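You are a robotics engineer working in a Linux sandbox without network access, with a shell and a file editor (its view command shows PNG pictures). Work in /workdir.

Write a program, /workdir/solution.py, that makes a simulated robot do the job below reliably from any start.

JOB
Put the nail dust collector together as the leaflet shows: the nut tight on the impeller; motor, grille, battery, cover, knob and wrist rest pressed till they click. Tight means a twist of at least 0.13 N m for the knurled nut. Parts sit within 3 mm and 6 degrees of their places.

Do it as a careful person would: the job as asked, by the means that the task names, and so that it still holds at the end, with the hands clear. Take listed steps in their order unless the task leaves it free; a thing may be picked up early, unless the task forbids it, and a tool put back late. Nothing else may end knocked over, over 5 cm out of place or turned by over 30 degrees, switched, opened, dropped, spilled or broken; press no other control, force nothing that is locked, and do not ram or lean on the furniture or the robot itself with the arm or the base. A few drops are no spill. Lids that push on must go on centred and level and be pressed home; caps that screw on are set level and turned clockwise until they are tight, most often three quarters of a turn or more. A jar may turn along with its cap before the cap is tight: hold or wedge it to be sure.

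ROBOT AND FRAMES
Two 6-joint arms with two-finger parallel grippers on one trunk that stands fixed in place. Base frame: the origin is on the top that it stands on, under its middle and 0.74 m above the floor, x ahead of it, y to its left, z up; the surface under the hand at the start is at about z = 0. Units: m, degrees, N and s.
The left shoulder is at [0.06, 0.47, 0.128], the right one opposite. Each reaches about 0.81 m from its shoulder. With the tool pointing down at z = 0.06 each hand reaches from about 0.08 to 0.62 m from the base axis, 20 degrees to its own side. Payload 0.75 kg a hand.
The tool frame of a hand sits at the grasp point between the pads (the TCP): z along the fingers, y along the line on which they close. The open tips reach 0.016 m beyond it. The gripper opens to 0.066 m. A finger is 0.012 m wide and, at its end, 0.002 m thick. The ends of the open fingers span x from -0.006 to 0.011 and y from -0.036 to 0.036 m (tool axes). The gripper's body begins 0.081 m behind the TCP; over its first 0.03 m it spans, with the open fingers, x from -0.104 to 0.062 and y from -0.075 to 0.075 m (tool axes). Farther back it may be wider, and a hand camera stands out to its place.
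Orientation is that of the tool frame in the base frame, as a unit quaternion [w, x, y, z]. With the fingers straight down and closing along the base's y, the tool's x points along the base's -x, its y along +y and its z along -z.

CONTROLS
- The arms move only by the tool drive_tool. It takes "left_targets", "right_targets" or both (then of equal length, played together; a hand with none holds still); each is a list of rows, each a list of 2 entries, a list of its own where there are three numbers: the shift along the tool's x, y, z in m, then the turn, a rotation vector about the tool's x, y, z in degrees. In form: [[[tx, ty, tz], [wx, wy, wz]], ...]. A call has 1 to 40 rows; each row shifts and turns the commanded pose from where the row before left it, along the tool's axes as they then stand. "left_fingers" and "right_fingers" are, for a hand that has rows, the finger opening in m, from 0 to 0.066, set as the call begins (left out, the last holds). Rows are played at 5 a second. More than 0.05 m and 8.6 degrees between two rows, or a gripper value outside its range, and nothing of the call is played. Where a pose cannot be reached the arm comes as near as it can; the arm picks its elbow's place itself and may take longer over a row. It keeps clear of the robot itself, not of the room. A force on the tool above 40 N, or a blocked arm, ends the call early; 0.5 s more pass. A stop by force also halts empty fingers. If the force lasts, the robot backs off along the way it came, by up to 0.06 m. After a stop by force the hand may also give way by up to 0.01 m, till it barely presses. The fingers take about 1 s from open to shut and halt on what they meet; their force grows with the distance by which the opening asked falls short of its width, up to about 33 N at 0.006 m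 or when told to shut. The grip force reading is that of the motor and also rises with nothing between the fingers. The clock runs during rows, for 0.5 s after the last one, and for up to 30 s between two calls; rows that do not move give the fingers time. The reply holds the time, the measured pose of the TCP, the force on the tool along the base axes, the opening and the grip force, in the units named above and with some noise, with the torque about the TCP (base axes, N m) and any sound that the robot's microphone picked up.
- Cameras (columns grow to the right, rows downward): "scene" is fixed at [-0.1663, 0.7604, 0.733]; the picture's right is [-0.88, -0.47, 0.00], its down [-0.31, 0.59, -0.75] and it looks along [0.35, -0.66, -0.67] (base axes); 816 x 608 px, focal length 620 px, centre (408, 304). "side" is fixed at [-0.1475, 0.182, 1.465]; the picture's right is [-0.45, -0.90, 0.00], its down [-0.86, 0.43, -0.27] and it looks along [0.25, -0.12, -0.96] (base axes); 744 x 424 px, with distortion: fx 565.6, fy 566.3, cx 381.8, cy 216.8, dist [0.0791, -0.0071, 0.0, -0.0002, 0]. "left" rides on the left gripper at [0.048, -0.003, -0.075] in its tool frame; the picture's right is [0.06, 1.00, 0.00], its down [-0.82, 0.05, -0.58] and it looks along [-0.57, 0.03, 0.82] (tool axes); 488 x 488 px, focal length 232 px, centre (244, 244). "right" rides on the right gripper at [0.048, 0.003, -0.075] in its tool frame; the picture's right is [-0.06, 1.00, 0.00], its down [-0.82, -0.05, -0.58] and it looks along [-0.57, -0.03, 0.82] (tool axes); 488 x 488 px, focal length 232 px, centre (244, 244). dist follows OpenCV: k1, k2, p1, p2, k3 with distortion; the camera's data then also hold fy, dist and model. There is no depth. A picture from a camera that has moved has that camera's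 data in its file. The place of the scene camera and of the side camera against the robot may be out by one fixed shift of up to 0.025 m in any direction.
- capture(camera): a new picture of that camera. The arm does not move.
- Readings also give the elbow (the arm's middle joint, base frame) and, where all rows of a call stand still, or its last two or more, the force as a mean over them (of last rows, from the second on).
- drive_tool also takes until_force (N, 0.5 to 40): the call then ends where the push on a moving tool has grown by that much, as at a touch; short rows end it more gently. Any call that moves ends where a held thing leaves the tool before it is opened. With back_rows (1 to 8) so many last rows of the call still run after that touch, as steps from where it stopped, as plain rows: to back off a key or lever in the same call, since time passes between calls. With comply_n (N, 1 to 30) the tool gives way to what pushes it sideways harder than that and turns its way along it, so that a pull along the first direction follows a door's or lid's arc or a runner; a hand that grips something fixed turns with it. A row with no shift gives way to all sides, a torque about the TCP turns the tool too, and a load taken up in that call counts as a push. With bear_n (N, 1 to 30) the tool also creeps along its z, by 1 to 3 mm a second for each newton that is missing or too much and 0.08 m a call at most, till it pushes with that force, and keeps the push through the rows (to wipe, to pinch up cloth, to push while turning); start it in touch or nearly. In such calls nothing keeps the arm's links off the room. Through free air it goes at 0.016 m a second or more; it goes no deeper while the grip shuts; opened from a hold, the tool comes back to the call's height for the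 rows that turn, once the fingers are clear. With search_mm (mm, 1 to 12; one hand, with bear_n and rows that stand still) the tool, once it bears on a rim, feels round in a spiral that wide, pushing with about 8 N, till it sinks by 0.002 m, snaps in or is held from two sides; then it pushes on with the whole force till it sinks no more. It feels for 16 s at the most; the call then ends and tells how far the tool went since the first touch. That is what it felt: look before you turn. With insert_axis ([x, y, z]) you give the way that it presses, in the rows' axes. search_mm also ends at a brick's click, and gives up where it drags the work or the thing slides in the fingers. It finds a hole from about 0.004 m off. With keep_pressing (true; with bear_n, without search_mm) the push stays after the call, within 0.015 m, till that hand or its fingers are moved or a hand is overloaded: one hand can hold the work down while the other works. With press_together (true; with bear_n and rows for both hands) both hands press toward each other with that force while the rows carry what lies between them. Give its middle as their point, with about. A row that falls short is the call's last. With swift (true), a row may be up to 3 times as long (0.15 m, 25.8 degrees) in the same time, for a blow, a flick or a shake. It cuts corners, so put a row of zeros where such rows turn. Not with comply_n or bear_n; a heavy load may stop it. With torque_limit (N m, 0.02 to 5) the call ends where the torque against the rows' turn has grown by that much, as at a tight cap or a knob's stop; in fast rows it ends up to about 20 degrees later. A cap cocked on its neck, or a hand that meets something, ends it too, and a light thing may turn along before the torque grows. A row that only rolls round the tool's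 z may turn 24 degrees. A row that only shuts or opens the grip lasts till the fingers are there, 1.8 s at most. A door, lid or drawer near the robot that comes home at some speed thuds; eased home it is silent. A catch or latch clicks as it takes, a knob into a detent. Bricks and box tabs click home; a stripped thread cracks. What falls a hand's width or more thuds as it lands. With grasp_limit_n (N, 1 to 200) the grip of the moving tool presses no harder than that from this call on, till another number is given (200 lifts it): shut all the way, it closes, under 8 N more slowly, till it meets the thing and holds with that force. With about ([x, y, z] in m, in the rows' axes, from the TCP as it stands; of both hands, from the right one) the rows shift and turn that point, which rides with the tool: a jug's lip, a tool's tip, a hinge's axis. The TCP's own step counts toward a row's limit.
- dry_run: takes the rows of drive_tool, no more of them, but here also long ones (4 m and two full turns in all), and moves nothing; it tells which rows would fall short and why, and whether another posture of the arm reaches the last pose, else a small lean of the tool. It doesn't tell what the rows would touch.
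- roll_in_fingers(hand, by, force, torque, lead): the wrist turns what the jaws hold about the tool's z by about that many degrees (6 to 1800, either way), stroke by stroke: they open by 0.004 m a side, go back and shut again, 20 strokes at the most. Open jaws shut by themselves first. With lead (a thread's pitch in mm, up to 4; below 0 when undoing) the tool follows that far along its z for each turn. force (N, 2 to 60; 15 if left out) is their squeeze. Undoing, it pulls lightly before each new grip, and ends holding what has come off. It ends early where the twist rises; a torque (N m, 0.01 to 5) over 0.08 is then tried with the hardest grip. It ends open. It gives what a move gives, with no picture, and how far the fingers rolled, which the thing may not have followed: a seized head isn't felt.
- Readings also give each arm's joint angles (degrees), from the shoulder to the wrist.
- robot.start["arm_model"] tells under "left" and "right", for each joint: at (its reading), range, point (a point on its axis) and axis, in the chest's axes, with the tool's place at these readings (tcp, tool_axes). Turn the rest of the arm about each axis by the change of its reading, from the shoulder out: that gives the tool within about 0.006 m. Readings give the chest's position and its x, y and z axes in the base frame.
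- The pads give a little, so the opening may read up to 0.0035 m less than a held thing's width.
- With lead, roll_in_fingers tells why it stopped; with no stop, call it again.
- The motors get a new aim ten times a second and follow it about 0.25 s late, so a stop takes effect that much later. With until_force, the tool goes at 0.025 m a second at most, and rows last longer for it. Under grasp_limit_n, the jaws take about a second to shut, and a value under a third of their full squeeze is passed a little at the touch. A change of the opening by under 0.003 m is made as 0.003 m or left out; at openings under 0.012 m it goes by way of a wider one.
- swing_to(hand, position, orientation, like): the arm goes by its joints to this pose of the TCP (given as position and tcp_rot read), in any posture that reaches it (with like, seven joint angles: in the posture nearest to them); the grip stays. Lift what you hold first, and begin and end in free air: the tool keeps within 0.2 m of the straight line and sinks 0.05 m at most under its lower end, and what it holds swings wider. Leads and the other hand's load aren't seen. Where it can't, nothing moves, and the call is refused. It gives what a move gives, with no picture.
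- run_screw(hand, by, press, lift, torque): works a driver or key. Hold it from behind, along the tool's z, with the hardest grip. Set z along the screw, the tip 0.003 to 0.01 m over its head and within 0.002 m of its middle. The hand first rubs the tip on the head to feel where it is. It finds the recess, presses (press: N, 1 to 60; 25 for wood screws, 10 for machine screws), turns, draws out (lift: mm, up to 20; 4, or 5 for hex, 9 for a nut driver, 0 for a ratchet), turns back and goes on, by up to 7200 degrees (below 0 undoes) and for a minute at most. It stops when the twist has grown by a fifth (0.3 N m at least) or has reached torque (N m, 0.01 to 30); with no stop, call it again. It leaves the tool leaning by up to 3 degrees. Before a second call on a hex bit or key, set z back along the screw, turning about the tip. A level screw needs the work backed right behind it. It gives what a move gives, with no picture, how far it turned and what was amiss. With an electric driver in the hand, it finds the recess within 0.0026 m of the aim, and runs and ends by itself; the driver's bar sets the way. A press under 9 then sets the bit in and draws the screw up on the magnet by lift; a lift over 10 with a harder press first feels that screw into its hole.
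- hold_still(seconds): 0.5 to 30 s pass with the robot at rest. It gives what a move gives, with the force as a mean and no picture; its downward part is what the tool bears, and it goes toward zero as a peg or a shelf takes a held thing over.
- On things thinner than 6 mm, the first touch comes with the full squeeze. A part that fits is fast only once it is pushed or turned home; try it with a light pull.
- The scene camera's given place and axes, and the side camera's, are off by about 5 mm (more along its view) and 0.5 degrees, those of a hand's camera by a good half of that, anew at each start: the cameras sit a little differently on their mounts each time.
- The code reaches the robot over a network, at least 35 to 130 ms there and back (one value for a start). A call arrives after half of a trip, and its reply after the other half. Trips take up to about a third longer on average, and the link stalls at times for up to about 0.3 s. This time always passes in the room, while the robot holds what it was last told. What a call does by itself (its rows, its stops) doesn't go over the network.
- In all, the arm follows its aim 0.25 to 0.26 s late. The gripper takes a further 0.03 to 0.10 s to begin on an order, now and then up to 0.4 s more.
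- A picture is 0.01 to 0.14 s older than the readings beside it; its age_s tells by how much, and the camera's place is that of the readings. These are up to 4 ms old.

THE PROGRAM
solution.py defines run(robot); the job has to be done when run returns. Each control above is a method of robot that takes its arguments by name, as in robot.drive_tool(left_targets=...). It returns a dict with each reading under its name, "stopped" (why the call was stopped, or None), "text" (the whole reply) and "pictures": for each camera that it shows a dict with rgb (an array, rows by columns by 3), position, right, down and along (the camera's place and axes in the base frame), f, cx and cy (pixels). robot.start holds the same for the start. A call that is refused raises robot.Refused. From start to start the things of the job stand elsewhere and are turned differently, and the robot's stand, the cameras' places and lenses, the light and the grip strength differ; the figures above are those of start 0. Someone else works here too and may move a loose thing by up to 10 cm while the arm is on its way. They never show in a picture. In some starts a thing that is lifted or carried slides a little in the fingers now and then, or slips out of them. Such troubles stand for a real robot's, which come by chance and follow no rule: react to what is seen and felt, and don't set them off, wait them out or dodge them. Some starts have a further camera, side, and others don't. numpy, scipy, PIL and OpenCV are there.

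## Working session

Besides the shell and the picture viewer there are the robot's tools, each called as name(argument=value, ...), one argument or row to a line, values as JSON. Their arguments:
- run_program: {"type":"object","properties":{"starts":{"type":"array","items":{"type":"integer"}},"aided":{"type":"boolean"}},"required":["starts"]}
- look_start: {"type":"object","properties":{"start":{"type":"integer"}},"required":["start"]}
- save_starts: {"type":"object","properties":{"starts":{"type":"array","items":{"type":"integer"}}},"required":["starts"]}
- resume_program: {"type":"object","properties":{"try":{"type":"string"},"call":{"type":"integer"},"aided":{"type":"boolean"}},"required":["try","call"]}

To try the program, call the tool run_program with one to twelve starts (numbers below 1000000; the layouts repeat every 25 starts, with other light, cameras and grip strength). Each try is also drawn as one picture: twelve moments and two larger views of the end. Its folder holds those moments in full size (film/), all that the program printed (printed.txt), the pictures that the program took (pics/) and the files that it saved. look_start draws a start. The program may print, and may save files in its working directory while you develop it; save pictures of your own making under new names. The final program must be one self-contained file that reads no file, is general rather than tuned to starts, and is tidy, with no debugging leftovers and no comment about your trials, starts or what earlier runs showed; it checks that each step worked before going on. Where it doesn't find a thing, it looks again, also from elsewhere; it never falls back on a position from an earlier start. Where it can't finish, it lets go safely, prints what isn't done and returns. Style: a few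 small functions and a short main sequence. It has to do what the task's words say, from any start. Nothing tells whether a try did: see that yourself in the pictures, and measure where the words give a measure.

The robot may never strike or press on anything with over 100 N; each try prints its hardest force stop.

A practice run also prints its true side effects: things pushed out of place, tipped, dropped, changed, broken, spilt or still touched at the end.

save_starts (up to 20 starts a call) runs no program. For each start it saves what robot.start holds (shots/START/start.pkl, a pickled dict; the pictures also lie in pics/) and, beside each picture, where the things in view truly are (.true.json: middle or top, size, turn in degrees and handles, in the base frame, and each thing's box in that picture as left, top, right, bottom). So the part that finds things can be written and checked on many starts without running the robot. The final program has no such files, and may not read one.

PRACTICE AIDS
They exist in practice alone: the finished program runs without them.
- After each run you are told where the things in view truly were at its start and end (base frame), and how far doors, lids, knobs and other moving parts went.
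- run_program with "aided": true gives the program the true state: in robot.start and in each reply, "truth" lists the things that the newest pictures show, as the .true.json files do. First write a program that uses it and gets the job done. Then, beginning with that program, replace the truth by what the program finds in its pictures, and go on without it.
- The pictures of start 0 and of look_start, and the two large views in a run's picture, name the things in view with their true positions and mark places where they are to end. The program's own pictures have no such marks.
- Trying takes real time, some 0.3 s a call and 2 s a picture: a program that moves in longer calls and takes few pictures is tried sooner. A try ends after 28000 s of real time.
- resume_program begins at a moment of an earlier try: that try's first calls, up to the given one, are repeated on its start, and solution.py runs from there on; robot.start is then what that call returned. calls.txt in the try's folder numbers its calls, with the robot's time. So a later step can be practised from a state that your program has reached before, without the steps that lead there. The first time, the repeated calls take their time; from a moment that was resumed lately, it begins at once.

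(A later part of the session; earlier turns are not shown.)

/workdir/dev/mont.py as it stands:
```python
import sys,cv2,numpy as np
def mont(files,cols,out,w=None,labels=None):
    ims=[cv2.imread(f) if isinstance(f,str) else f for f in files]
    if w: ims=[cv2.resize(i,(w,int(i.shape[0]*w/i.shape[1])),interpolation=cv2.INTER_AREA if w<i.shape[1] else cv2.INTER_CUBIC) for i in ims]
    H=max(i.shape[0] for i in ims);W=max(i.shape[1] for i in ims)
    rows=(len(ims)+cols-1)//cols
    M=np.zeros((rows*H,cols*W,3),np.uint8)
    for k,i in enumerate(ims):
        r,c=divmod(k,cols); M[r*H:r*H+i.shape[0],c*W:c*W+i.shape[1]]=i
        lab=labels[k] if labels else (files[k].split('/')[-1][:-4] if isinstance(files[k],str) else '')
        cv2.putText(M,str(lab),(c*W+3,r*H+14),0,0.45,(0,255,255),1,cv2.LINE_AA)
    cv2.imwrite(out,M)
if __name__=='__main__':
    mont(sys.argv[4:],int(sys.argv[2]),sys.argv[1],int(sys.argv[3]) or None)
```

```bash
cd /workdir; cat dev/off.py dev/hook.py; for f in t9 t85 t89 t90 t82 t84 t34 sh names; do echo "#### $f"; cat dev/$f.py; done
```

```text
import sys,pickle,time,glob,os;sys.path.insert(0,'/workdir/dev')
exec(''.join(open(f).read() for f in sorted(glob.glob('/workdir/src/[a-y]_*.py'))))
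np.set_printoptions(precision=2,suppress=True,linewidth=170)
from mont import mont
class Stub:
    Refused=Exception
class Lazy(View):
    def __init__(s,arm,p):
        s.arm,s.q,s.opening,s.pic=arm,arm.q.copy(),arm.opening,p;s.rgb=p['rgb'];s.focal,s.centre=p['f'],np.array([p['cx'],p['cy']])-.5
    @property
    @lru_cache(40)
    def free(s):return s.mask()
def readlog(name):
    f=open(f'/workdir/runs/{name}/log.pkl','rb');L=[]
    while True:
        try:x=pickle.load(f)
        except Exception:break
        if isinstance(x,list):return x
        L.append(x)
    return L
def loadrun(name):
    L=readlog(name);r=Stub();r.start=L[0][2]
    arms={s:Arm(r,s) for s in('left','right')};views=[]
    if 'pictures' in r.start and r.start['left_width']>.06:
        for a in arms.values():a.mount=fit_mount(View(a,r.start['pictures'][a.side]))[0]
    n=0
    for k,(name,kw,rep) in enumerate(L[1:],1):
        if name!='note':n+=1
        if name=='capture':
            a=arms[kw['camera']];p=rep['pictures'][a.side];v=Lazy(a,p);v.call=n;v.tag=L[k+1][1].get('tag') if k+1<len(L) else None;v.truth=rep.get('truth');views.append(v)
        elif rep and 'left_position' in rep:
            for a in arms.values():a.read(rep)
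    return L,arms,views
def truth(n):
    out={}
    import json
    for f in glob.glob(f'/workdir/shots/{n%25}/pics/*.true.json'):
        for t in json.load(open(f))['things']:out[t['name'].split()[-1].replace('pack','battery')]=(np.array(t['centre'])*1e3,t['yaw'])
    return out
def bgr(v):return np.uint8(v.rgb[...,::-1]).copy()
def draw(v,items,z=2,crop=None,others=()):
    im=cv2.resize(bgr(v),None,fx=z,fy=z,interpolation=cv2.INTER_CUBIC);U=[]
    for shape,T in items:
        S=v.visible(shape,T,others)
        if not len(S):continue
        u=v.project(apply(inv(v.camera)@T,S[:,:3]));U.append(u)
        for p in u:cv2.circle(im,tuple(np.round(((p+.5)*z-.5)*8).astype(int)),9,(0,0,255),-1,cv2.LINE_AA,3)
    if crop and U:
        u=np.vstack(U);h=int(max(crop,(u.max(0)-u.min(0)).max()/2+8));h=min(h,244);m=np.clip(((u.min(0)+u.max(0))/2).astype(int),h,488-h);im=im[(m[1]-h)*z:(m[1]+h)*z,(m[0]-h)*z:(m[0]+h)*z]
    return im
def load007(n):
    L,arms,V=loadrun(f'007_start{n}');o,H=pickle.load(open('/workdir/dev/cal007.pkl','rb'))[n]
    for s,a in arms.items():a.offset=o[s]
    return arms,V,H
N007=(0,1,3,4,7,14,17,20,21,23)
def ba(build,p0,free,items,rounds=(4,3,2,2),show=True):
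    """items: [view,frame,body,slack,others]; frame is the prior mean"""
    p=dict(p0);xs=[np.zeros(6) if len(it)<6 else it[5] for it in items];nf=len(free)
    for reach in rounds:
        sh=build(**p);A=np.eye(nf)*.05;b=np.zeros(nf);blocks=[];ms=[]
        for it,x in zip(items,xs):
            v,F,B,slack,oth=it[:5];place=F@twist(x)@B;eye=apply(inv(place),v.camera[:3,3]);S=sh.outline(eye)
            vis=v.visible(sh,place,oth);idx=np.array([np.flatnonzero((S==r).all(1))[0] for r in vis],int)
            if len(idx)<12:blocks.append(None);continue
            C=inv(v.camera)@F;e,n,w=v.edges(moved(C@twist(x)@B,S[idx]),reach,2.)
            f=lambda S,x:((v.project(apply(C@twist(x)@B,S[idx,:3]))-e)*n).sum(1)
            r=f(S,x);cols=[]
            for k in free:
                for h in(1e-4,-1e-4):
                    S2=build(**{**p,k:p[k]+h}).outline(eye)
                    if len(S2)==len(S):break
                cols.append((f(S2,x)-r)/h)
            Jp=np.array(cols).T;Jx=np.array([(f(S,x+np.eye(6)[i]*1e-5)-r)/1e-5 for i in range(6)]).T
            W=w/((.3+.15*reach**1.3)**2+(2*r)**2);Hxx=Jx.T*W@Jx+np.diag(slack**-2.);Hpx=Jp.T*W@Jx;gx=Jx.T*W@r+x/slack**2;Hi=inv(Hxx)
            A+=Jp.T*W@Jp-Hpx@Hi@Hpx.T;b+=Jp.T*W@r-Hpx@Hi@gx;blocks.append((Hi,Hpx,gx));ms.append(np.mean(np.sqrt(w)*np.exp(-(r/.9)**2)))
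        d=-np.linalg.solve(A,b)*1.3;p.update({k:p[k]+x for k,x in zip(free,d)})
        xs=[x if bl is None else x-1.3*bl[0]@(bl[2]+bl[1].T@d/1.3) for x,bl in zip(xs,blocks)]
    if show:print(len(items),' '.join(f'{k}={p[k]:.2f}({s:.2f})' for k,s in zip(free,np.sqrt(np.diag(inv(A))))),'match',np.percentile(ms,[10,50,90]))
    return p,[it[1]@twist(x)@it[2] for it,x in zip(items,xs)]
def replay(name):
    """views with notes attached, calibrated arms"""
    L,arms,V=loadrun(name);c=[l[1] for l in L if l[0]=='note' and l[1]['tag'] in('cal','resume')]
    base=0
    if c and c[0]['tag']=='cal':
        for a,o,m in zip(arms.values(),c[0]['o'],c[0]['m']):a.offset=o;a.mount=m
    elif c:
        base=c[0]['mark']['call']
        for a,d in zip(arms.values(),c[0]['mark']['arms']):a.offset=d['offset'];a.mount=d['mount'];a.hue=d['hue']
    it=iter(V);v=None;nm=''
    for n,kw,rep in L[1:]:
        if n=='capture':v=next(it);v.notes={};v.call+=base;v.name=nm
        elif n=='note' and v is not None:
            v.notes[kw['tag']]=kw;nm=v.name=kw.get('name',nm)
    return L,arms,V
KIT={t.name:t for t in kit()}
def show(v,z=1,crop=None):
    it=[];n=v.notes;lab=f'{v.call} {v.name}'
    if 'measure' in n:it.append((KIT[v.name].shape,n['measure']['place']));lab+=f" m{n['measure']['match']:.2f}"
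    if 'load' in n:it.append((KIT[v.name].shape,v.tool@n['load']['grip']));lab+=f" l{n['load']['match']:.2f}"
    im=draw(v,it,z,crop if 'housing' not in n else None)
    if 'housing' in n:
        S=v.visible(KIT['housing'].shape,n['housing']['place'],it);lab+=f" h{n['housing']['match']:.2f}"
        for p in v.project(apply(inv(v.camera)@n['housing']['place'],S[:,:3])):cv2.circle(im,tuple(np.round(((p+.5)*z-.5)*8).astype(int)),9,(255,0,255),-1,cv2.LINE_AA,3)
    return im,lab+' '+' '.join(k for k in n if k not in('measure','load','housing'))
def sheet(V,cols=4,w=400,out='/workdir/dev/m.png',z=2,crop=None):
    r=[show(v,z,crop) for v in V];mont([x[0] for x in r],cols,out,w,[x[1] for x in r])
def note(*a,**k):pass
def say(*a):print(*a)


# ======== development wrapper (not part of the final program)
import pickle, os, time as _time, traceback, ctypes, resource
np.set_printoptions(precision=2, suppress=True, linewidth=170)
cv2.setNumThreads(1)
    for _n in ('openblas_set_num_threads', 'scipy_openblas_set_num_threads64_', 'scipy_openblas_set_num_threads'):
        with suppress(Exception): getattr(ctypes.CDLL(_l), _n)(1)
class Enough(BaseException): pass
OUT, COUNT, LAST, MARKS = [None], [0], [None], []
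def log(*x): pickle.dump(x, OUT[0]); OUT[0].flush()
class Logged:
    def __init__(s, robot):
        s._r = robot; s.start = LAST[0] = robot.start; s.Refused = robot.Refused; log('start', {}, robot.start)
    def __getattr__(s, name):
        def call(**kw):
            if COUNT[0] > 1100 or LAST[0]['time'] > 2600: raise Enough()
            r = getattr(s._r, name)(**kw); log(name, kw, r); COUNT[0] += 1
            if 'time' in r: LAST[0] = r
            return r
        return call
def note(tag, **kw): log('note', dict(tag=tag, **kw), None)
_run = run
def run(robot):
    t = _time.process_time(); OUT[0] = open('log.pkl', 'wb')
    try: _run(Logged(robot))
    except (Exception, Enough): print(*[l[:110] for l in traceback.format_exc().split('\n') if 'File' in l][1:], traceback.format_exc().split('\n')[-2], sep='\n')
    finally: print('\ncalls', COUNT[0], 'time', round(LAST[0]['time']), 'cpu', round(_time.process_time() - t), 'MB', resource.getrusage(0).ru_maxrss // 1000)
def checkpoint(b, tag, **kw):
    arms = [{**{k: getattr(a, k) for k in ('mount', 'offset', 'bias', 'aim', 'q', 'hue', 'grip', 'opening', 'force', 'heard')}, 'load': a.load and a.load.name} for a in b.arms]
    MARKS.append(pickle.loads(pickle.dumps(dict(tag=tag, call=COUNT[0], time=LAST[0]['time'], arms=arms, places={k: t.place for k, t in b.things.items()}, fitted=b.fitted, kw=kw))))
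    pickle.dump((None, MARKS), open('marks.pkl', 'wb')); open('marks.txt', 'a').write(f"{COUNT[0]} {tag}\n")
def say(*a): print(*[str(x).replace('  ', ' ').replace('[ ', '[') for x in a], end='; ')
#### t9
exec(open('/workdir/dev/off.py').read())
def mkbench(n):
    r=Stub();r.start=pickle.load(open(f'/workdir/shots/{n}/start.pkl','rb'));b=Bench(r);T=truth(n)
    for k,t in b.things.items():
        c,yaw=T[k]
        if k=='housing':t.place=at(c[0],c[1],0,yaw+90)
        elif k=='leaflet':t.place=at(c[0],c[1],0,yaw+90)@at(-96)
        elif k=='motor':t.place=at(c[0],c[1],0,yaw+MY)@at(-8)@t.lies[0].poses[POSE]
        elif k in('battery','cover'):t.place=at(c[0],c[1],0,yaw+90)
        else:t.place=at(c[0],c[1],0,yaw)
    return b
MY=0;POSE=int(os.environ.get("POSE",0))
def desc(p,start):
    if p.cost==np.inf:return 'NONE'
    t=start@inv(p.grip);g=p.goal@inv(p.grip)
    return f"{p.thing.name[:3]}-{p.arm.side[0]}{p.cost:.1f}/t{np.degrees(np.arccos(min(1,-g[2,2]))):.0f}"
if __name__=='__main__':
  for n in map(int,sys.argv[1:]):
    b=mkbench(n);out=[];t0=time.time()
    for name in 'motor impeller nut filter grille battery cover knob rest'.split():
        t=b.things[name];s=name[:3]+':'
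        for k in range(5):
            try:p=next_leg(b,t);fin=(p.aim=="seat")
            except (GiveUp,Failure):s+='NONE';break
            s+=desc(p,t.place)
            if fin:break
            s+=f'>({p.goal[0,3]:.0f},{p.goal[1,3]:.0f})';p.thing.place=level(p.goal) if p.goal[2,2]>.5 else p.goal
        out.append(s);b.fitted[name]=t.seat
    print(n,' '.join(out),f'{time.time()-t0:.0f}s',flush=True)
#### t85
exec(open('/workdir/dev/t9.py').read().split("if __name__")[0])
rng=np.random.default_rng(int(sys.argv[1]))
O='motor impeller nut filter grille battery cover knob rest'.split()
def plan(b,t):
    s=''
    for k in range(5):
        try:p=next_leg(b,t);fin=(p.aim=="seat")
        except (GiveUp,Failure):return s+'NONE'
        s+=desc(p,t.place)
        if fin:break
        s+='>';p.thing.place=level(p.goal) if p.goal[2,2]>.5 else p.goal
    return s
if sys.argv[1]=='0':
    b=mkbench(10)
    for n in O[:-1]:b.fitted[n]=b.things[n].seat
    t=b.things['rest'];t.place=at(509,-152,0,-91);print(plan(b,t))
for i in range(int(sys.argv[2])):
    n=rng.integers(25);b=mkbench(n);k=rng.integers(9);t=b.things[O[k]]
    for m in O[:k]:b.fitted[m]=b.things[m].seat
    while True:
        P=at(*(b.housing.place[:2,3]+rng.uniform(-200,200,2)),0,rng.uniform(0,360))@t.lies[0].poses[0]
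        g=b.room(apply(P,t.shape.edges[:,:3]),t.name).min()
        if g>0 and b.room(P[None,:3,3]+5*Z,t.name).min()>5:break
    t.place=P;t0=time.time();s=plan(b,t)
    print(n,t.name,(P[:2,3]-b.housing.place[:2,3]).round(),round(heading(P[:,0])),'gap %.0f'%g,s,'%.0fs'%(time.time()-t0),flush=True)
#### t89
exec(open('/workdir/dev/t9.py').read().split("if __name__")[0])
rng=np.random.default_rng(int(sys.argv[1]))
O='motor impeller nut filter grille battery cover knob rest'.split()
def plan(b,t):
    s=''
    for k in range(6):
        try:p=next_leg(b,t)
        except (GiveUp,Failure):return s+'NONE'
        s+=desc(p,p.thing.place)
        if (p.aim=="seat"):break
        s+='>';p.thing.place=level(p.goal) if p.goal[2,2]>.5 else p.goal
    return s
for i in range(int(sys.argv[2])):
    n=rng.integers(25);b=mkbench(n);k=rng.choice([0,0,0,2,5,6,7]);t=b.things[O[k]];o=b.things[O[rng.integers(k+1,9)]]
    for m in O[:k]:b.fitted[m]=b.things[m].seat
    while True:
        P=at(*(o.place[:2,3]+rng.uniform(-100,100,2)),0,rng.uniform(0,360))@t.lies[0].poses[0]
        g=b.room(apply(P,t.shape.edges[:,:3]),t.name).min()
        if 0<g<4 and b.room(P[None,:3,3]+5*Z,t.name).min()>5:break
    t.place=P;t0=time.time();s=plan(b,t)
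    print(n,t.name,'by',o.name,P[:2,3].round(),round(heading(P[:,0])),'gap %.0f'%g,s,'%.0fs'%(time.time()-t0),flush=True)
#### t90
exec(open('/workdir/dev/off.py').read())
# RUN lo hi fitted... : take stock from these views
run=sys.argv[1];lo,hi=int(sys.argv[2]),int(sys.argv[3])
L,arms,V=replay(run);r=Stub();r.start=L[0][2];b=Bench(r);b.arms=list(arms.values())
M=[m for m in pickle.load(open(f'/workdir/runs/{run}/marks.pkl','rb'))[1] if m['call']<=hi][-1]
for a,d in zip(b.arms,M['arms']):a.hue=d['hue']
b.housing.place=M['places']['housing'];b.fitted=M['fitted'];vs=[v for v in V if lo<=v.call<=hi]
for nm in BY_SIZE:
    if nm in b.fitted:continue
    t=b.things[nm];f=locate(vs,t,((500,0),(250,400)) if nm=='leaflet' else TABLE,b.obstacles());t.place=f.place if f.sure>.04 else None
    print(nm,f'{f.match:.2f}/{f.sure:.2f}',None if f.place is None else (f.place[:3,3].round(),f.place[2,2].round(1)))
#### t82
exec(open('/workdir/dev/off.py').read())
from collections import defaultdict
D=defaultdict(list)
for run in sys.argv[1:]:
    for n,kw,r in readlog(run)[1:]:
        if n=='note' and kw['tag'] in('measure','load','after'):D[kw['name'],kw['tag']].append(kw['match'])
for k in sorted(D):print(k,len(D[k]),np.sort(D[k])[:8].round(2),np.median(D[k]).round(2))
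#### t84
exec(open('/workdir/dev/off.py').read())
for run in sys.argv[1:]:
    L,arms,V=replay(run);H=None;hs=[]
    for n,kw,r in L[1:]:
        if n=='note' and kw['tag']=='housing' and kw['match']>.5 and not hs:H=kw['place']
        if n=='drive_tool':
            s='left' if 'left_targets' in kw else 'right';a=arms[s];a.read(r)
            if 'torque_limit' in kw:hs.append(apply(a.tool,TIPS*Z)[2]-apply(H,np.r_[WELL,36])[2])
    if hs:print(run,np.round(hs[:4],1),np.round(np.median(hs[4:]),1),np.round(hs[-1],1))
#### t34
exec(open('/workdir/dev/off.py').read())
L,arms,V=replay(sys.argv[1]);lo,hi=int(sys.argv[2]),int(sys.argv[3]);k=0;last=None
for n,kw,r in L[1:]:
    if n=='note':continue
    k+=1
    if lo<=k<=hi:
        T=r.get('truth');T=T['things'] if isinstance(T,dict) else T
        if T:
            s=' | '.join(f"{t['name'].split()[-1]} {np.round(np.array(t['centre'])*1e3,1).tolist()} {t['yaw']}" for t in T if t['name'].split()[-1] in sys.argv[4:])
            if s!=last or r.get('heard'):print(k,n[:4],s,r.get('heard') or '')
            last=s
#### sh
exec(open('/workdir/dev/off.py').read())
L,arms,V=replay(sys.argv[1]);lo,hi=int(sys.argv[2]),int(sys.argv[3]);V=[v for v in V if lo<=v.call<=hi]
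cols=int(sys.argv[4]) if len(sys.argv)>4 else 4
sheet(V,cols,1500//cols,crop=int(sys.argv[5]) if len(sys.argv)>5 else None);print(len(V))
#### names
import ast,builtins,sys,symtable
src=open(sys.argv[1]).read();top=symtable.symtable(src,'s','exec')
defined={s.get_name() for s in top.get_symbols() if s.is_assigned() or s.is_imported() or s.is_namespace()}|set(dir(builtins))
used=set()
def walk(t):
    for s in t.get_symbols():
        if s.is_referenced() and (s.is_global() or t is top):
            used.add(s.get_name())
            if s.get_name() not in defined:print('undefined',s.get_name(),'in',t.get_name())
        if t is not top and t.get_type()=='function' and s.is_local() and not s.is_referenced() and s.get_name()!='_' and not any(s.get_name() in [x.get_name() for x in c.get_symbols()] for c in t.get_children()):print('unused local',s.get_name(),'in',t.get_name())
    for c in t.get_children():walk(c)
walk(top)
print('unused globals',[s.get_name() for s in top.get_symbols() if s.get_name() not in used])
tree=ast.parse(src);attrs={n.attr for n in ast.walk(tree) if isinstance(n,ast.Attribute) and isinstance(n.ctx,ast.Load)}
print('unused methods',[f.name for c in tree.body if isinstance(c,ast.ClassDef) for f in c.body if isinstance(f,ast.FunctionDef) and f.name not in attrs and f.name!='__init__'])
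print('long lines',[i+1 for i,l in enumerate(src.split('\n')) if len(l)>130])
```

```bash
cd /workdir; ls runs | tail -40; df -h . | tail -1; diff -r src_029 src | head -400
```

```text
024_start12
024_start15
024_start16
024_start17
024_start18
024_start19
024_start20
025_start17
026_start17
026_start21
026_start22
026_start23
026_start24
026_start6
026_start7
026_start8
027_start26
027_start27
027_start28
027_start29
027_start34
027_start35
027_start38
027_start44
028_start30
028_start31
028_start33
028_start36
028_start37
028_start39
028_start40
028_start41
029_start32
029_start42
029_start43
029_start45
029_start46
029_start47
029_start48
029_start49
/dev/vda        252G   15G   67G  18% /
diff -r src_029/a_geo.py src/a_geo.py
82a83,89
> def corners_of(prism):
>     """Points that span a prism."""
>     x, y, a, b, r, z0, z1, _ = prism
>     ring = np.array([turn(Z, angle)[:2, 0] for angle in range(15, 360, 30)])
>     return np.array([(u, v, z) for u, v in (x, y) + np.sign(ring) * (a - r, b - r) + r * ring for z in (z0, z1)])
> 
> 
117a125
>         self.hulls = np.array([corners_of(solid) for solid in solids])
diff -r src_029/b_parts.py src/b_parts.py
75a76,77
>     rightings: tuple = ()  # holds after which it falls upright: the fingertips' pose, their width, its lean when let go
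>     shifts: tuple = ()  # holds that only take it to another place
91a94
>     holes: tuple = ()  # where along it there are holes in its foot, if only they tell its foot from its top
93a97,98
>     trace: np.ndarray = None  # the point where it was last known to be
>     inverted: bool = False
118a124,143
> def motor_on_its_side():
>     """It rests on its can or on its shaft, and is taken by its plate or, where there is no room for that, by its shaft."""
>     def hold(z, yaw, tilt, depth=7):
>         return at(z=z, yaw=yaw) @ turn(Y, tilt) @ at(z=-depth)
> 
>     poses = [at(-9, 0, 21.4) @ turn(Y, 119.2) @ turn(Z, roll) for roll in (0, 11, -11, 22, -22)]
>     rightings = [(hold(5, yaw, tilt), 29, turn(Y, lean)) for yaw, tilt, lean in
>                  ((0, -64, 14), (0, -79, 29), (0, -90, 40), (180, 49, 14), (180, 64, 29), (180, 77, 40))]
>     tilts = [(yaw, side + tilt) for yaw, side in ((0, -94), (180, 94)) for tilt in (0, -20, 20)]
>     shifts = [(hold(5, yaw, tilt), 29, turn(Y, 94)) for yaw, tilt in tilts]
>     shifts += [(hold(30, yaw + roll, tilt, 4), 6, turn(Y, 104)) for yaw, tilt in tilts for roll in (0, 25, -25)]
>     return Lie((15, 15), 360, (at(-12, 0, 16.4) @ turn(Y, 94.4), *poses), rightings, shifts)
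> 
> 
> def rest_on_its_side():
>     holds = [at(0, 5, 13) @ turn(X, -90) @ turn(Z, yaw) @ turn(Y, tilt) for yaw in (0, 180) for tilt in (0, -20, 20)]
>     poses = [at(z=19) @ turn(X, lean) @ at(z=-13) for lean in (90, 78, 102)]
>     return Lie((8, 30), 180, poses, [(tips, 26, turn(X, 45)) for tips in holds])
> 
> 
120,121d144
<     on_its_shaft = [at(-9, 0, 21.4) @ turn(Y, 119.2) @ turn(Z, roll) for roll in (0, 11, -11, 22, -22)]
<     on_its_side = Lie((15, 15), 360, (at(-12, 0, 16.4) @ turn(Y, 94.4), *on_its_shaft))
125c148
<         Thing("motor", motor_shape(), METAL, [on_its_side, Lie((2, 7), 90)], 29, 9, at(*WELL, 6), 6, 3.5),
---
>         Thing("motor", motor_shape(), METAL, [motor_on_its_side(), Lie((2, 7), 90)], 29, 9, at(*WELL, 6), 6, 3.5),
133c156,157
<         Thing("rest", rest_shape(), PINK, [Lie((6, 20), 180)], 38, 6, at(*PEGS, 70, 90), 11, 6, round=False),
---
>         Thing("rest", rest_shape(), PINK, [Lie((6, 20), 180), rest_on_its_side()], 38, 6, at(*PEGS, 70, 90), 11, 6,
>               round=False, holes=(-60, 60)),
diff -r src_029/c_arm.py src/c_arm.py
44c44
<         self.hue = self.load = self.grip = None
---
>         self.hue = self.load = self.grip = self.width = None
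127a128
>         self.load.trace = self.tool[:3, 3]
diff -r src_029/e_find.py src/e_find.py
6a7
> FAINT, SURE = 0.04, 0.1  # a find between these may be something else
10,12c11,16
< def trust(view):
<     """How much each pixel tells about the table: most when it is near and straight below."""
<     camera, (rows, columns) = np.float32(view.camera), view.free.shape
---
> def trust(view, others=()):
>     """How much each pixel tells about the table: most when it is near and straight below, nothing where others hide it."""
>     camera, free, (rows, columns) = np.float32(view.camera), view.free.copy(), view.free.shape
>     for shape, place in others:
>         for hull in np.int32(view.project(apply(inv(camera) @ place, shape.hulls))):
>             cv2.fillConvexPoly(free, cv2.convexHull(hull), 0)
16c20
<     return view.free * (steep * 300 / camera[2, 3]) ** 2
---
>     return free * (steep * 300 / camera[2, 3]) ** 2
50a55,58
> def room_among(others, points):
>     return np.min([shape.distance(apply(inv(place), points)) for shape, place in others], 0)
> 
> 
67c75
<         image = np.dstack([likeness(view, thing.colour), trust(view)])
---
>         image = np.dstack([likeness(view, thing.colour), trust(view, () if height else others)])
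80,81c88,91
<     for shape, place in others:
<         score[:, shape.distance(apply(inv(place), points)) < 6] = 0
---
>     if others:
>         score[:, room_among(others, points) < 6] = 0
>     if height:
>         score[:, room_among(others, points - 10 * Z) > max(0, thing.shape.radius - 25)] = 0
117a128,148
> 
> 
> def colour_at(view, image, points):
>     return sample(image, view.project(apply(inv(view.camera), points[None])))[0]
> 
> 
> def locate_in_well(view, thing, floor, others):
>     """Finds the motor by its edges alone, since it mirrors the housing; unlike its empty seat, they are dark."""
>     slack = spread((18, 18, 1), (1, 1, 6))
>     fits = [fit(view, thing.shape, floor @ at(yaw=yaw), slack, body, others)
>             for lie in thing.lies for body in lie.poses[:2] for yaw in range(0, lie.period, 20)]
>     place, match = max(fits, key=lambda found: found[1])
>     dark = colour_at(view, likeness(view, DARK), apply(place, thing.shape.edges[:, :3])).mean()
>     return Found(place, match, dark * match ** 2)
> 
> 
> def shows_holes(view, thing):
>     """Whether the holes in the thing's foot face upward."""
>     rows = [np.array([(x + step, 0, thing.shape.hulls[..., 2].max()) for step in (0, -13, 13)]) for x in thing.holes]
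>     greens = [colour_at(view, view.soft[..., 1] * view.free, apply(thing.place, row)) for row in rows]
>     return any(0 < hole < 0.6 * min(beside) for hole, *beside in greens)
diff -r src_029/f_bench.py src/f_bench.py
34c34
<         self.fitted, self.shunned, self.searches = {}, [], 0
---
>         self.fitted, self.shunned, self.cleared, self.searches = {}, [], set(), 0
48a49,53
>     def unseat(self, thing, place):
>         del self.fitted[thing.name]
>         thing.place = place
>         raise Failure("it does not sit in its place")
> 
50c55
<         return np.min([shape.distance(apply(inv(place), points)) for shape, place in self.obstacles(*left_out)], 0)
---
>         return room_among(self.obstacles(*left_out), points)
105,106c110,111
<     def behold(self, arm, gazes):
<         """Pictures of the housing from these distances and sides; the hand leans as far as it needs to."""
---
>     def behold(self, arm, gazes, spot=None):
>         """Pictures of the housing, or of a spot, from these distances and sides; the hand leans as far as it needs to."""
109c114
<             point, inward = self.housing.place[:3, 3] + 69 * Z, -np.sign(arm.pivots[0, 1])
---
>             point, inward = np.r_[self.housing.place[:2, 3] if spot is None else spot[:2], 69], -np.sign(arm.pivots[0, 1])
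174c179
<         """Finds all loose things anew."""
---
>         """Finds all loose things anew; one that does not show is taken to lie where it was last seen."""
175a181
>         known = [thing.place for thing in loose]
178c184
<         for thing in loose:
---
>         for thing, place in zip(loose, known):
181c187
<             thing.place, thing.sure = found.place if found.sure > 0.04 else None, found.sure
---
>             thing.place, thing.sure = found.place if found.sure > (FAINT if place is None else SURE) else place, found.sure
diff -r src_029/g_plan.py src/g_plan.py
5c5
< Plan = namedtuple("Plan", "cost arm thing grip goal last", defaults=(None, None, None, None, False))
---
> Plan = namedtuple("Plan", "cost arm thing grip width goal aim", defaults=(None, None, None, None, None, "aside"))
9c9
< RIGHTING = [(0, -64, 14), (0, -79, 29), (0, -90, 40), (180, 49, 14), (180, 64, 29), (180, 77, 40)]
---
> END, SWING = 78, 163  # how far from its middle, and from its far end, the wrist rest is held to be turned over
35c35
<     def strain(self, arm, place, grip):
---
>     def strain(self, arm, place, grip, width):
44c44
<                 balls = hand_points(self.thing.width + PLAY)
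---
>                 balls = hand_points(width + PLAY)
53,55c53,55
<     def best(self, start, goals, grips, extra):
<         picks = [(extra + self.strain(arm, start, grip), arm, grip) for arm in self.bench.arms for grip in grips]
<         return cheapest(Plan(cost + self.strain(arm, goal, grip), arm, self.thing, grip, goal)
---
>     def best(self, start, goals, grips, width, extra):
>         picks = [(extra + self.strain(arm, start, grip, width), arm, grip) for arm in self.bench.arms for grip in grips]
>         return cheapest(Plan(cost + self.strain(arm, goal, grip, width), arm, self.thing, grip, width, goal)
66c66
<                 plan = cheapest([plan, self.best(start, goals, grips, extra)])
---
>                 plan = cheapest([plan, self.best(start, goals, grips, thing.width, extra)])
72c72
<         return self.carry(start, goals, (0,) if thing.name == "nut" else TILTS)._replace(last=True)
---
>         return self.carry(start, goals, (0,) if thing.name == "nut" else TILTS)._replace(aim="seat")
78,79c78,85
<     def tip(self, start, spot, ways):
<         """The best plan to take a thing that lies on its side to the spot, leaning in one of these ways."""
---
>     def flip(self, start, spot):
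>         """The best plan to take the thing by one end to the spot, with room to turn it over there."""
>         plans = [(self.carry(start, [spot @ spin @ at(end) for spin in turns(30)], (0,), (end,)), end) for end in (END, -END)]
>         return cheapest(plan._replace(aim="over") for plan, end in plans if plan.arm
>                         and self.strain(plan.arm, plan.goal @ at(-2 * SWING * end / END), plan.grip, plan.width) < np.inf)
> 
>     def tip(self, start, spot, holds):
>         """The best plan to take a thing that lies on its side to the spot, in one of these holds."""
81,85c87,90
<         for yaw, tilt, lean in ways:
<             foot = -apply(turn(Y, lean), self.thing.shape.edges[:, :3])[:, 2].min()
<             goals = [spot @ spin @ at(z=foot) @ turn(Y, lean) for spin in turns(30)]
<             grip = grip_on(self.thing, at(z=5, yaw=yaw) @ turn(Y, tilt) @ at(z=-7))
<             plans.append(self.best(start, goals, [grip], lean / 15))
---
>         for tips, width, lean in holds:
>             foot = -apply(lean, self.thing.shape.hulls)[..., 2].min()
>             goals = [spot @ spin @ at(z=foot) @ lean for spin in turns(30)]
>             plans.append(self.best(start, goals, [grip_on(self.thing, tips)], width, norm(untwist(lean)) / DEG / 15))
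89c94
<         return self.tip(start, spot, RIGHTING)
---
>         return self.tip(start, spot, self.thing.footing()[0].rightings)
92c97
<         return self.tip(start, spot, [(yaw, tilt + side, 94) for yaw, side in ((0, -94), (180, 94)) for tilt in (0, -20, 20)])
---
>         return self.tip(start, spot, self.thing.footing()[0].shifts)
117,118c122,126
<         plan = self.via(self.move if upright(start) else self.right, lambda goal: self.seat(level(goal)))
<         return plan if plan.arm or upright(start) else self.via(self.shift, lambda goal: self.right(goal, level(goal)))
---
>         ways = ([self.flip] * self.thing.inverted + [self.move]) if upright(start) else [self.right]
>         for way in ways:
>             if (plan := self.via(way, lambda goal: self.seat(level(goal)))).arm:
>                 return plan
>         return self.via(self.shift, lambda goal: self.right(goal, level(goal)))
124c132
<     plan = planner.seat(thing.place) if upright(thing.place) and not thing.aloft() else NO_PLAN
---
>     plan = planner.seat(thing.place) if upright(thing.place) and not (thing.aloft() or thing.inverted) else NO_PLAN
128c136
<             if part.width and part.place is not None and part is not thing and name not in bench.fitted}
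---
>             if part.width and part.place is not None and part is not thing and name not in {*bench.fitted, *bench.cleared}}
diff -r src_029/h_work.py src/h_work.py
5,6c5
< SEEN = 0.27  # the match from which a fitted shape is taken for the thing
< SURE = 0.1  # a find that is less sure may be something else
---
> SEEN, CLEAR = 0.27, 0.5  # the matches from which a fitted shape is taken for the thing, and for its exact place
10c9
<     """Corrects the place of a loose thing from a picture; tells whether it is there."""
---
>     """Corrects the place of a loose thing from a picture; gives the match, or 0 if it is not there."""
17,19c16,19
<     if match > SEEN:
<         thing.place = place
<     return match > SEEN
---
>     if match < SEEN:
>         return 0
>     thing.place = place
>     return match
25c25
<     if arm.opening < thing.width - 6:
---
>     if arm.opening < 0.75 * arm.width - 1:
62,65c62,68
<     for height in range(11, 85, 9) if thing.sure < SURE else ():
<         sought.place, _, sure = locate(views, sought, area, others, height)
<         if sure > thing.sure and sum(measure(bench, sought, view, 3, 3) for view in views) > len(views) / 2:
<             thing.place, thing.sure = sought.place, sure
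---
>     if thing.sure < SURE:
>         finds = [locate(views, sought, area, others, height) for height in (12, 26, 40, 46, 54, 61, 69, 76, 83)]
>         if thing.name == "motor":
>             finds += [locate_in_well(view, thing, bench.housing.place @ at(*WELL, 12), others) for view in views]
>         for sought.place, _, sure in finds:
>             if sure > max(thing.sure, FAINT) and np.median([measure(bench, sought, view, 3, 3) for view in views]) > SEEN:
>                 thing.place, thing.sure = sought.place, sure
72c75
<     """Looks over the table and into the housing, from other places each time, till that and the thing are found."""
---
>     """Looks over the table, at the thing's trace and into the housing, from other places each time, till both are found."""
79a83,84
>         if thing.trace is not None:
>             views += [view for arm in bench.arms for view in bench.behold(arm, [GAZES[shift + 1]], thing.trace)]
86a92,105
> def inspect(bench, thing, view):
>     """Finds from a near picture where and how the thing lies by now."""
>     thing.trace = thing.place[:3, 3]
>     match = measure(bench, thing, view, 4, 4)
>     if match < 0.6:
>         found = locate([view], thing, (thing.place[:2, 3], (140, 140)), bench.obstacles(thing.name))
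>         note("near", found=tuple(found))  #dev
>         if found.sure > SURE and found.match > match + 0.15:
>             thing.place = found.place
>         elif not match:
>             thing.place = None
>     thing.inverted = thing.place is not None and upright(thing.place) and shows_holes(view, thing)
> 
> 
92c111
<         thing, planned = plan.thing, plan.thing.place
---
>         thing, planned = plan.thing, replace(plan.thing)
95,99c114,116
<         view = plan.arm.look()
<         if not measure(bench, thing, view, 4, 4):
<             found = locate([view], thing, (thing.place[:2, 3], (140, 140)), bench.obstacles(thing.name))
<             thing.place = found.place if found.sure > 0.12 else None
<         elif norm(gap(planned, thing.place) / spread(9, 9)) < 1:
---
>         inspect(bench, thing, plan.arm.look())
>         stays = thing.place is not None and norm(gap(planned.place, thing.place) / spread(9, 9)) < 1
>         if stays and thing.inverted == planned.inverted:
111c128
<     arm.straight(tool @ back, opening=thing.width + PLAY)
---
>     arm.straight(tool @ back, opening=plan.width + PLAY)
124c141
<     arm.load, arm.grip = thing, at(0, -apply(grip, thing.grip * Z)[1], 0) @ grip
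---
>     arm.load, arm.width, arm.grip = thing, plan.width, at(0, -apply(grip @ inv(plan.grip), TIPS * Z)[1], 0) @ grip
148a166,175
> def turn_over(arm, thing):
>     """Holds the load so loosely that it swivels, and swings it over its far end."""
>     tool = arm.tool
>     far = (thing.place - tool)[:3, 3] * (1, 1, 0) * SWING / END
>     arm.fingers(0, 2)
>     angles = np.linspace(0, np.pi, 37)
>     arm.trace([at(*far * (1 - np.cos(angle)) + SWING * np.sin(angle) * Z) @ tool for angle in angles], learn=0)
>     thing.place, thing.inverted = at(*far * (2 - 2 * END / SWING)) @ thing.place, False
> 
> 
151c178
<     foot = apply(plan.goal, thing.shape.edges[:, :3])[:, 2].min()
---
>     foot = apply(plan.goal, thing.shape.hulls)[..., 2].min()
154a182,183
>     if plan.aim == "over":
>         turn_over(arm, thing)
diff -r src_029/i_fit.py src/i_fit.py
173,176c173,174
<     if match < SEEN or not thing.sits(place, goal) or thing.name in LOOSE and way[2] > 1.2:
<         del bench.fitted[thing.name]
<         thing.place = place if match > SEEN else None
<         raise Failure("it does not sit in its place")
---
>     if match < CLEAR or not thing.sits(place, goal) or thing.name in LOOSE and way[2] > 1.2:
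>         bench.unseat(thing, place if match > CLEAR else None)
200a199,200
>     if bench.click_due(thing) and thing.clicks:
>         bench.unseat(thing, None)
202c202
<         raise GiveUp("it does not click")
---
>         raise GiveUp("a part under it has come loose")
222c222
<     for _ in range(10):
---
>     for _ in range(14):
231,232c231,232
<             say("\n" + plan.thing.name, plan.arm.side[0], round(plan.cost, 1), "" if plan.last else "via", round(plan.arm.reply["time"]))  #dev
<             way_out = plan._replace(goal=thing.place) if plan.last else plan
---
>             say("\n" + plan.thing.name, plan.arm.side[0], round(plan.cost, 1), plan.aim, plan.width, round(plan.arm.reply["time"]))  #dev
>             way_out = plan._replace(goal=thing.place if plan.aim == "seat" else plan.goal, aim="aside")
235c235
<             if plan.last:
---
>             if plan.aim == "seat":
239a240
>                 bench.cleared.add(plan.thing.name)
```

```bash
cd /workdir; cat src/[a-i]*.py > /tmp/all.py; python dev/names.py /tmp/all.py; (OMP_NUM_THREADS=1 timeout 550 python dev/t9.py 0 1 2 3 4 5 6 7 8 9 10 11 12 > /tmp/p1.txt 2>&1 &) ; OMP_NUM_THREADS=1 timeout 550 python dev/t9.py 13 14 15 16 17 18 19 20 21 22 23 24 > /tmp/p2.txt 2>&1; sleep 20; cat /tmp/p1.txt /tmp/p2.txt
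```

```text
unused local z0 in corners_of
unused local z1 in corners_of
unused local .0 in genexpr
unused local corners in leaflet_shape
unused local .0 in genexpr
unused local inner in filter_shape
unused local bar in filter_shape
unused local .0 in genexpr
unused local hold in motor_on_its_side
unused local .0 in genexpr
unused local self in ramp
unused local start in straight
unused local step in dip
unused local step in nudge
unused local self in profile
unused local .0 in genexpr
unused local .0 in genexpr
unused local .0 in genexpr
unused local points in room_among
unused local .0 in genexpr
unused local .0 in genexpr
unused local view in fit_lie
unused local thing in fit_lie
unused local frame in fit_lie
unused local slack in fit_lie
unused local others in fit_lie
unused local floor in locate_in_well
unused local others in locate_in_well
unused local slack in locate_in_well
unused local view in shows_holes
unused local x in shows_holes
unused local .0 in genexpr
unused local opening in hand_points
unused local robot in __init__
unused local left_out in obstacles
unused local .0 in genexpr
unused local self in station
undefined note in calibrate
unused local agreed in learn_arms
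unused local enough in learn_arms
unused local .0 in genexpr
unused local .0 in genexpr
unused local .0 in genexpr
unused local start in best
unused local grips in best
unused local extra in best
unused local .0 in genexpr
unused local height in carry
unused local spot in move
unused local start in flip
unused local spot in flip
unused local .0 in genexpr
unused local spot in tip
unused local foot in tip
unused local .0 in genexpr
undefined note in measure
undefined note in watch_load
undefined note in watch_housing
unused local gazes in look_on_housing
unused local area in look_on_housing
unused local others in look_on_housing
undefined say in search
undefined note in inspect
undefined note in pick
undefined say in gauge
undefined say in slides_in
undefined note in enter
undefined say in enter
undefined say in press
undefined say in goes_home
undefined say in tighten
undefined say in screw
undefined checkpoint in insert
undefined note in revisit
undefined say in revisit
undefined say in secure
undefined checkpoint in install
undefined say in install
undefined note in run
unused globals ['run']
unused methods []
long lines [1642]
0 mot:mot-r8.1/t37>(190,-275)mot-r4.5/t0 imp:imp-l0.2/t0 nut:nut-r2.3/t0 fil:fil-l0.5/t0 gri:gri-l0.3/t0 bat:bat-r0.5/t0 cov:cov-r0.3/t0 kno:kno-r0.0/t0 res:res-r0.4/t0 16s
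1 mot:mot-r8.3/t35>(190,-250)mot-r4.4/t0 imp:imp-l0.2/t0 nut:nut-l4.3/t12>(415,100)nut-l2.4/t0 fil:fil-l0.3/t0 gri:gri-l0.3/t0 bat:bat-r0.8/t0 cov:cov-r0.5/t0 kno:kno-r2.0/t24 res:res-r0.2/t0 30s
2 mot:mot-r8.9/t35>(390,-175)mot-r4.7/t0 imp:imp-l0.1/t0 nut:nut-r2.5/t0 fil:fil-l0.0/t0 gri:gri-l0.1/t0 bat:bat-r0.8/t0 cov:cov-r0.5/t0 kno:kno-r0.0/t0 res:res-r1.3/t12 21s
3 mot:mot-r8.5/t35>(165,-100)mot-l5.2/t12 imp:imp-l0.1/t0 nut:nut-l4.9/t12>(415,275)nut-l2.3/t0 fil:fil-l0.1/t0 gri:gri-l0.0/t0 bat:bat-r3.0/t24 cov:cov-r2.0/t12 kno:kno-r0.5/t0 res:res-r5.2/t36 35s
4 mot:mot-r8.2/t50>(90,-200)mot-r5.0/t12 imp:imp-l0.1/t0 nut:nut-r2.9/t0 fil:fil-l0.0/t0 gri:gri-l0.1/t0 bat:bat-r1.0/t0 cov:cov-r0.5/t0 kno:kno-r1.4/t12 res:res-r1.2/t12 12s
5 mot:mot-r8.5/t35>(215,-275)mot-r4.9/t12 imp:imp-l0.1/t0 nut:nut-r2.8/t0 fil:fil-l0.0/t0 gri:gri-l0.1/t0 bat:bat-r4.9/t36 cov:cov-r0.4/t0 kno:kno-r0.3/t0 res:res-r2.3/t12 15s
6 mot:mot-r8.6/t35>(140,-100)mot-r4.9/t12 imp:imp-l0.1/t0 nut:nut-r2.8/t0 fil:fil-l0.3/t0 gri:gri-l0.1/t0 bat:bat-r0.6/t0 cov:cov-r2.0/t12 kno:kno-r0.0/t0 res:res-r2.0/t12 22s
7 mot:mot-r9.3/t37>(265,-275)mot-r4.5/t0 imp:imp-l1.7/t12 nut:nut-r2.3/t0 fil:fil-r1.7/t12 gri:gri-l1.8/t12 bat:bat-r0.7/t0 cov:cov-r0.8/t0 kno:kno-r0.0/t0 res:res-r0.1/t0 17s
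8 mot:mot-r9.2/t37>(115,-175)mot-r4.7/t0 imp:imp-l0.1/t0 nut:nut-r2.6/t0 fil:fil-l0.0/t0 gri:gri-l0.1/t0 bat:bat-r0.6/t0 cov:cov-r0.7/t0 kno:kno-r0.0/t0 res:res-r1.3/t12 24s
9 mot:mot-r7.9/t37>(290,-250)mot-r5.0/t0 imp:imp-l0.1/t0 nut:nut-r2.9/t0 fil:fil-l0.0/t0 gri:gri-l0.1/t0 bat:bat-r0.8/t0 cov:cov-r1.4/t0 kno:kno-r0.1/t0 res:res-r2.1/t12 23s
10 mot:mot-r7.6/t37>(65,-150)mot-r4.4/t0 imp:imp-l1.7/t12 nut:nut-r2.3/t0 fil:fil-l2.1/t12 gri:gri-l1.7/t12 bat:bat-r0.2/t0 cov:cov-r0.3/t0 kno:kno-r0.5/t0 res:res-r0.6/t0 25s
11 mot:mot-r7.5/t50>(290,-400)mot-r4.4/t0 imp:imp-l0.1/t0 nut:nut-r2.4/t0 fil:fil-l0.0/t0 gri:gri-l0.1/t0 bat:bat-r0.8/t0 cov:cov-r8.1/t27>(190,-325)cov-r0.4/t0 kno:kno-r0.2/t0 res:res-r0.6/t0 16s
12 mot:mot-r8.4/t35>(290,-225)mot-r4.9/t12 imp:imp-l0.1/t0 nut:nut-r2.8/t0 fil:fil-l0.1/t0 gri:gri-l0.1/t0 bat:bat-r0.3/t0 cov:cov-r0.8/t0 kno:kno-r0.0/t0 res:res-r1.6/t12 18s
13 mot:mot-r7.5/t50>(315,-300)mot-r4.4/t0 imp:imp-l0.1/t0 nut:nut-r2.3/t0 fil:fil-l0.0/t0 gri:gri-l0.1/t0 bat:bat-r1.0/t0 cov:cov-r0.4/t0 kno:kno-r0.0/t0 res:res-r5.0/t0 23s
14 mot:mot-r11.7/t50>(140,-50)mot-l4.5/t0 imp:imp-l0.1/t0 nut:nut-r2.5/t0>(165,-50)nut-l2.4/t0 fil:fil-l0.0/t0 gri:gri-l0.1/t0 bat:bat-l1.3/t0 cov:cov-r2.9/t12 kno:kno-r0.5/t0 res:res-r5.4/t36 37s
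15 mot:mot-r7.4/t35>(90,-175)mot-r4.5/t0 imp:imp-l1.7/t12 nut:nut-r2.5/t0 fil:fil-l2.0/t12 gri:gri-l1.7/t12 bat:bat-r4.0/t24>(190,-325)bat-r0.2/t0 cov:cov-r0.2/t0 kno:kno-r0.0/t0 res:res-r0.2/t0 27s
16 mot:mot-l9.7/t37>(140,75)mot-l4.4/t0 imp:imp-l0.1/t0 nut:nut-r2.5/t0>(140,-50)nut-l2.3/t0 fil:fil-l0.3/t0 gri:gri-l0.0/t0 bat:bat-r0.4/t0 cov:cov-r0.8/t0 kno:kno-r0.0/t0 res:res-r3.2/t24 28s
17 mot:mot-r8.2/t37>(240,-275)mot-r4.4/t0 imp:imp-l1.7/t12 nut:nut-r2.3/t0 fil:fil-l2.0/t12 gri:gri-l1.7/t12 bat:bat-r0.6/t0 cov:cov-r8.1/t27>(190,-300)cov-r0.3/t0 kno:kno-r0.0/t0 res:res-r0.1/t0 17s
18 mot:mot-r9.0/t37>(315,-225)mot-r4.4/t0 imp:imp-l0.2/t0 nut:nut-r2.3/t0 fil:fil-l0.3/t0 gri:gri-l0.3/t0 bat:bat-r0.3/t0 cov:cov-r2.3/t24 kno:kno-r0.2/t0 res:res-r0.2/t0 14s
19 mot:mot-r7.7/t35>(315,-375)mot-r4.5/t0 imp:imp-l1.7/t12 nut:nut-r3.3/t12>(140,-300)nut-r2.3/t0 fil:fil-l1.8/t12 gri:gri-l1.6/t12 bat:bat-r0.2/t0 cov:cov-r0.2/t0 kno:kno-r0.2/t0 res:res-r0.2/t0 20s
20 mot:mot-r10.2/t20>(415,-300)mot-r7.6/t37>(415,-300)mot-r4.4/t0 imp:imp-l0.2/t0 nut:nut-r4.3/t24>(140,-300)nut-r2.3/t0 fil:fil-l0.3/t0 gri:gri-l0.3/t0 bat:bat-l6.1/t24>(215,125)bat-r3.8/t24 cov:cov-r0.5/t0 kno:kno-r0.0/t0 res:res-r0.4/t0 41s
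21 mot:mot-r11.5/t37>(290,-150)mot-r5.2/t12 imp:imp-l0.1/t0 nut:nut-r3.3/t0>(115,0)nut-l2.8/t0 fil:fil-l0.0/t0 gri:gri-l0.0/t0 bat:bat-r0.9/t0 cov:cov-r0.9/t0 kno:kno-r0.0/t0 res:res-r2.1/t12 34s
22 mot:mot-r8.0/t35>(90,-225)mot-r4.9/t12 imp:imp-l0.1/t0 nut:nut-r2.8/t0 fil:fil-l0.2/t0 gri:gri-l0.0/t0 bat:bat-r0.7/t0 cov:cov-r0.3/t0 kno:kno-r1.1/t12 res:res-r2.6/t12 20s
23 mot:mot-l8.4/t35>(240,-125)mot-r5.6/t24 imp:imp-l0.1/t0 nut:nut-l5.8/t24>(-60,100)nut-l3.0/t0 fil:fil-l0.0/t0 gri:gri-l0.0/t0 bat:bat-l0.4/t0 cov:cov-r1.1/t0 kno:kno-r1.2/t12 res:res-r2.6/t24 32s
24 mot:mot-r9.0/t37>(165,-150)mot-r5.0/t12 imp:imp-l0.1/t0 nut:nut-r2.9/t0 fil:fil-l0.2/t0 gri:gri-l0.0/t0 bat:bat-r0.4/t0 cov:cov-r0.3/t0 kno:kno-r0.0/t0 res:res-r1.7/t12 17s
```

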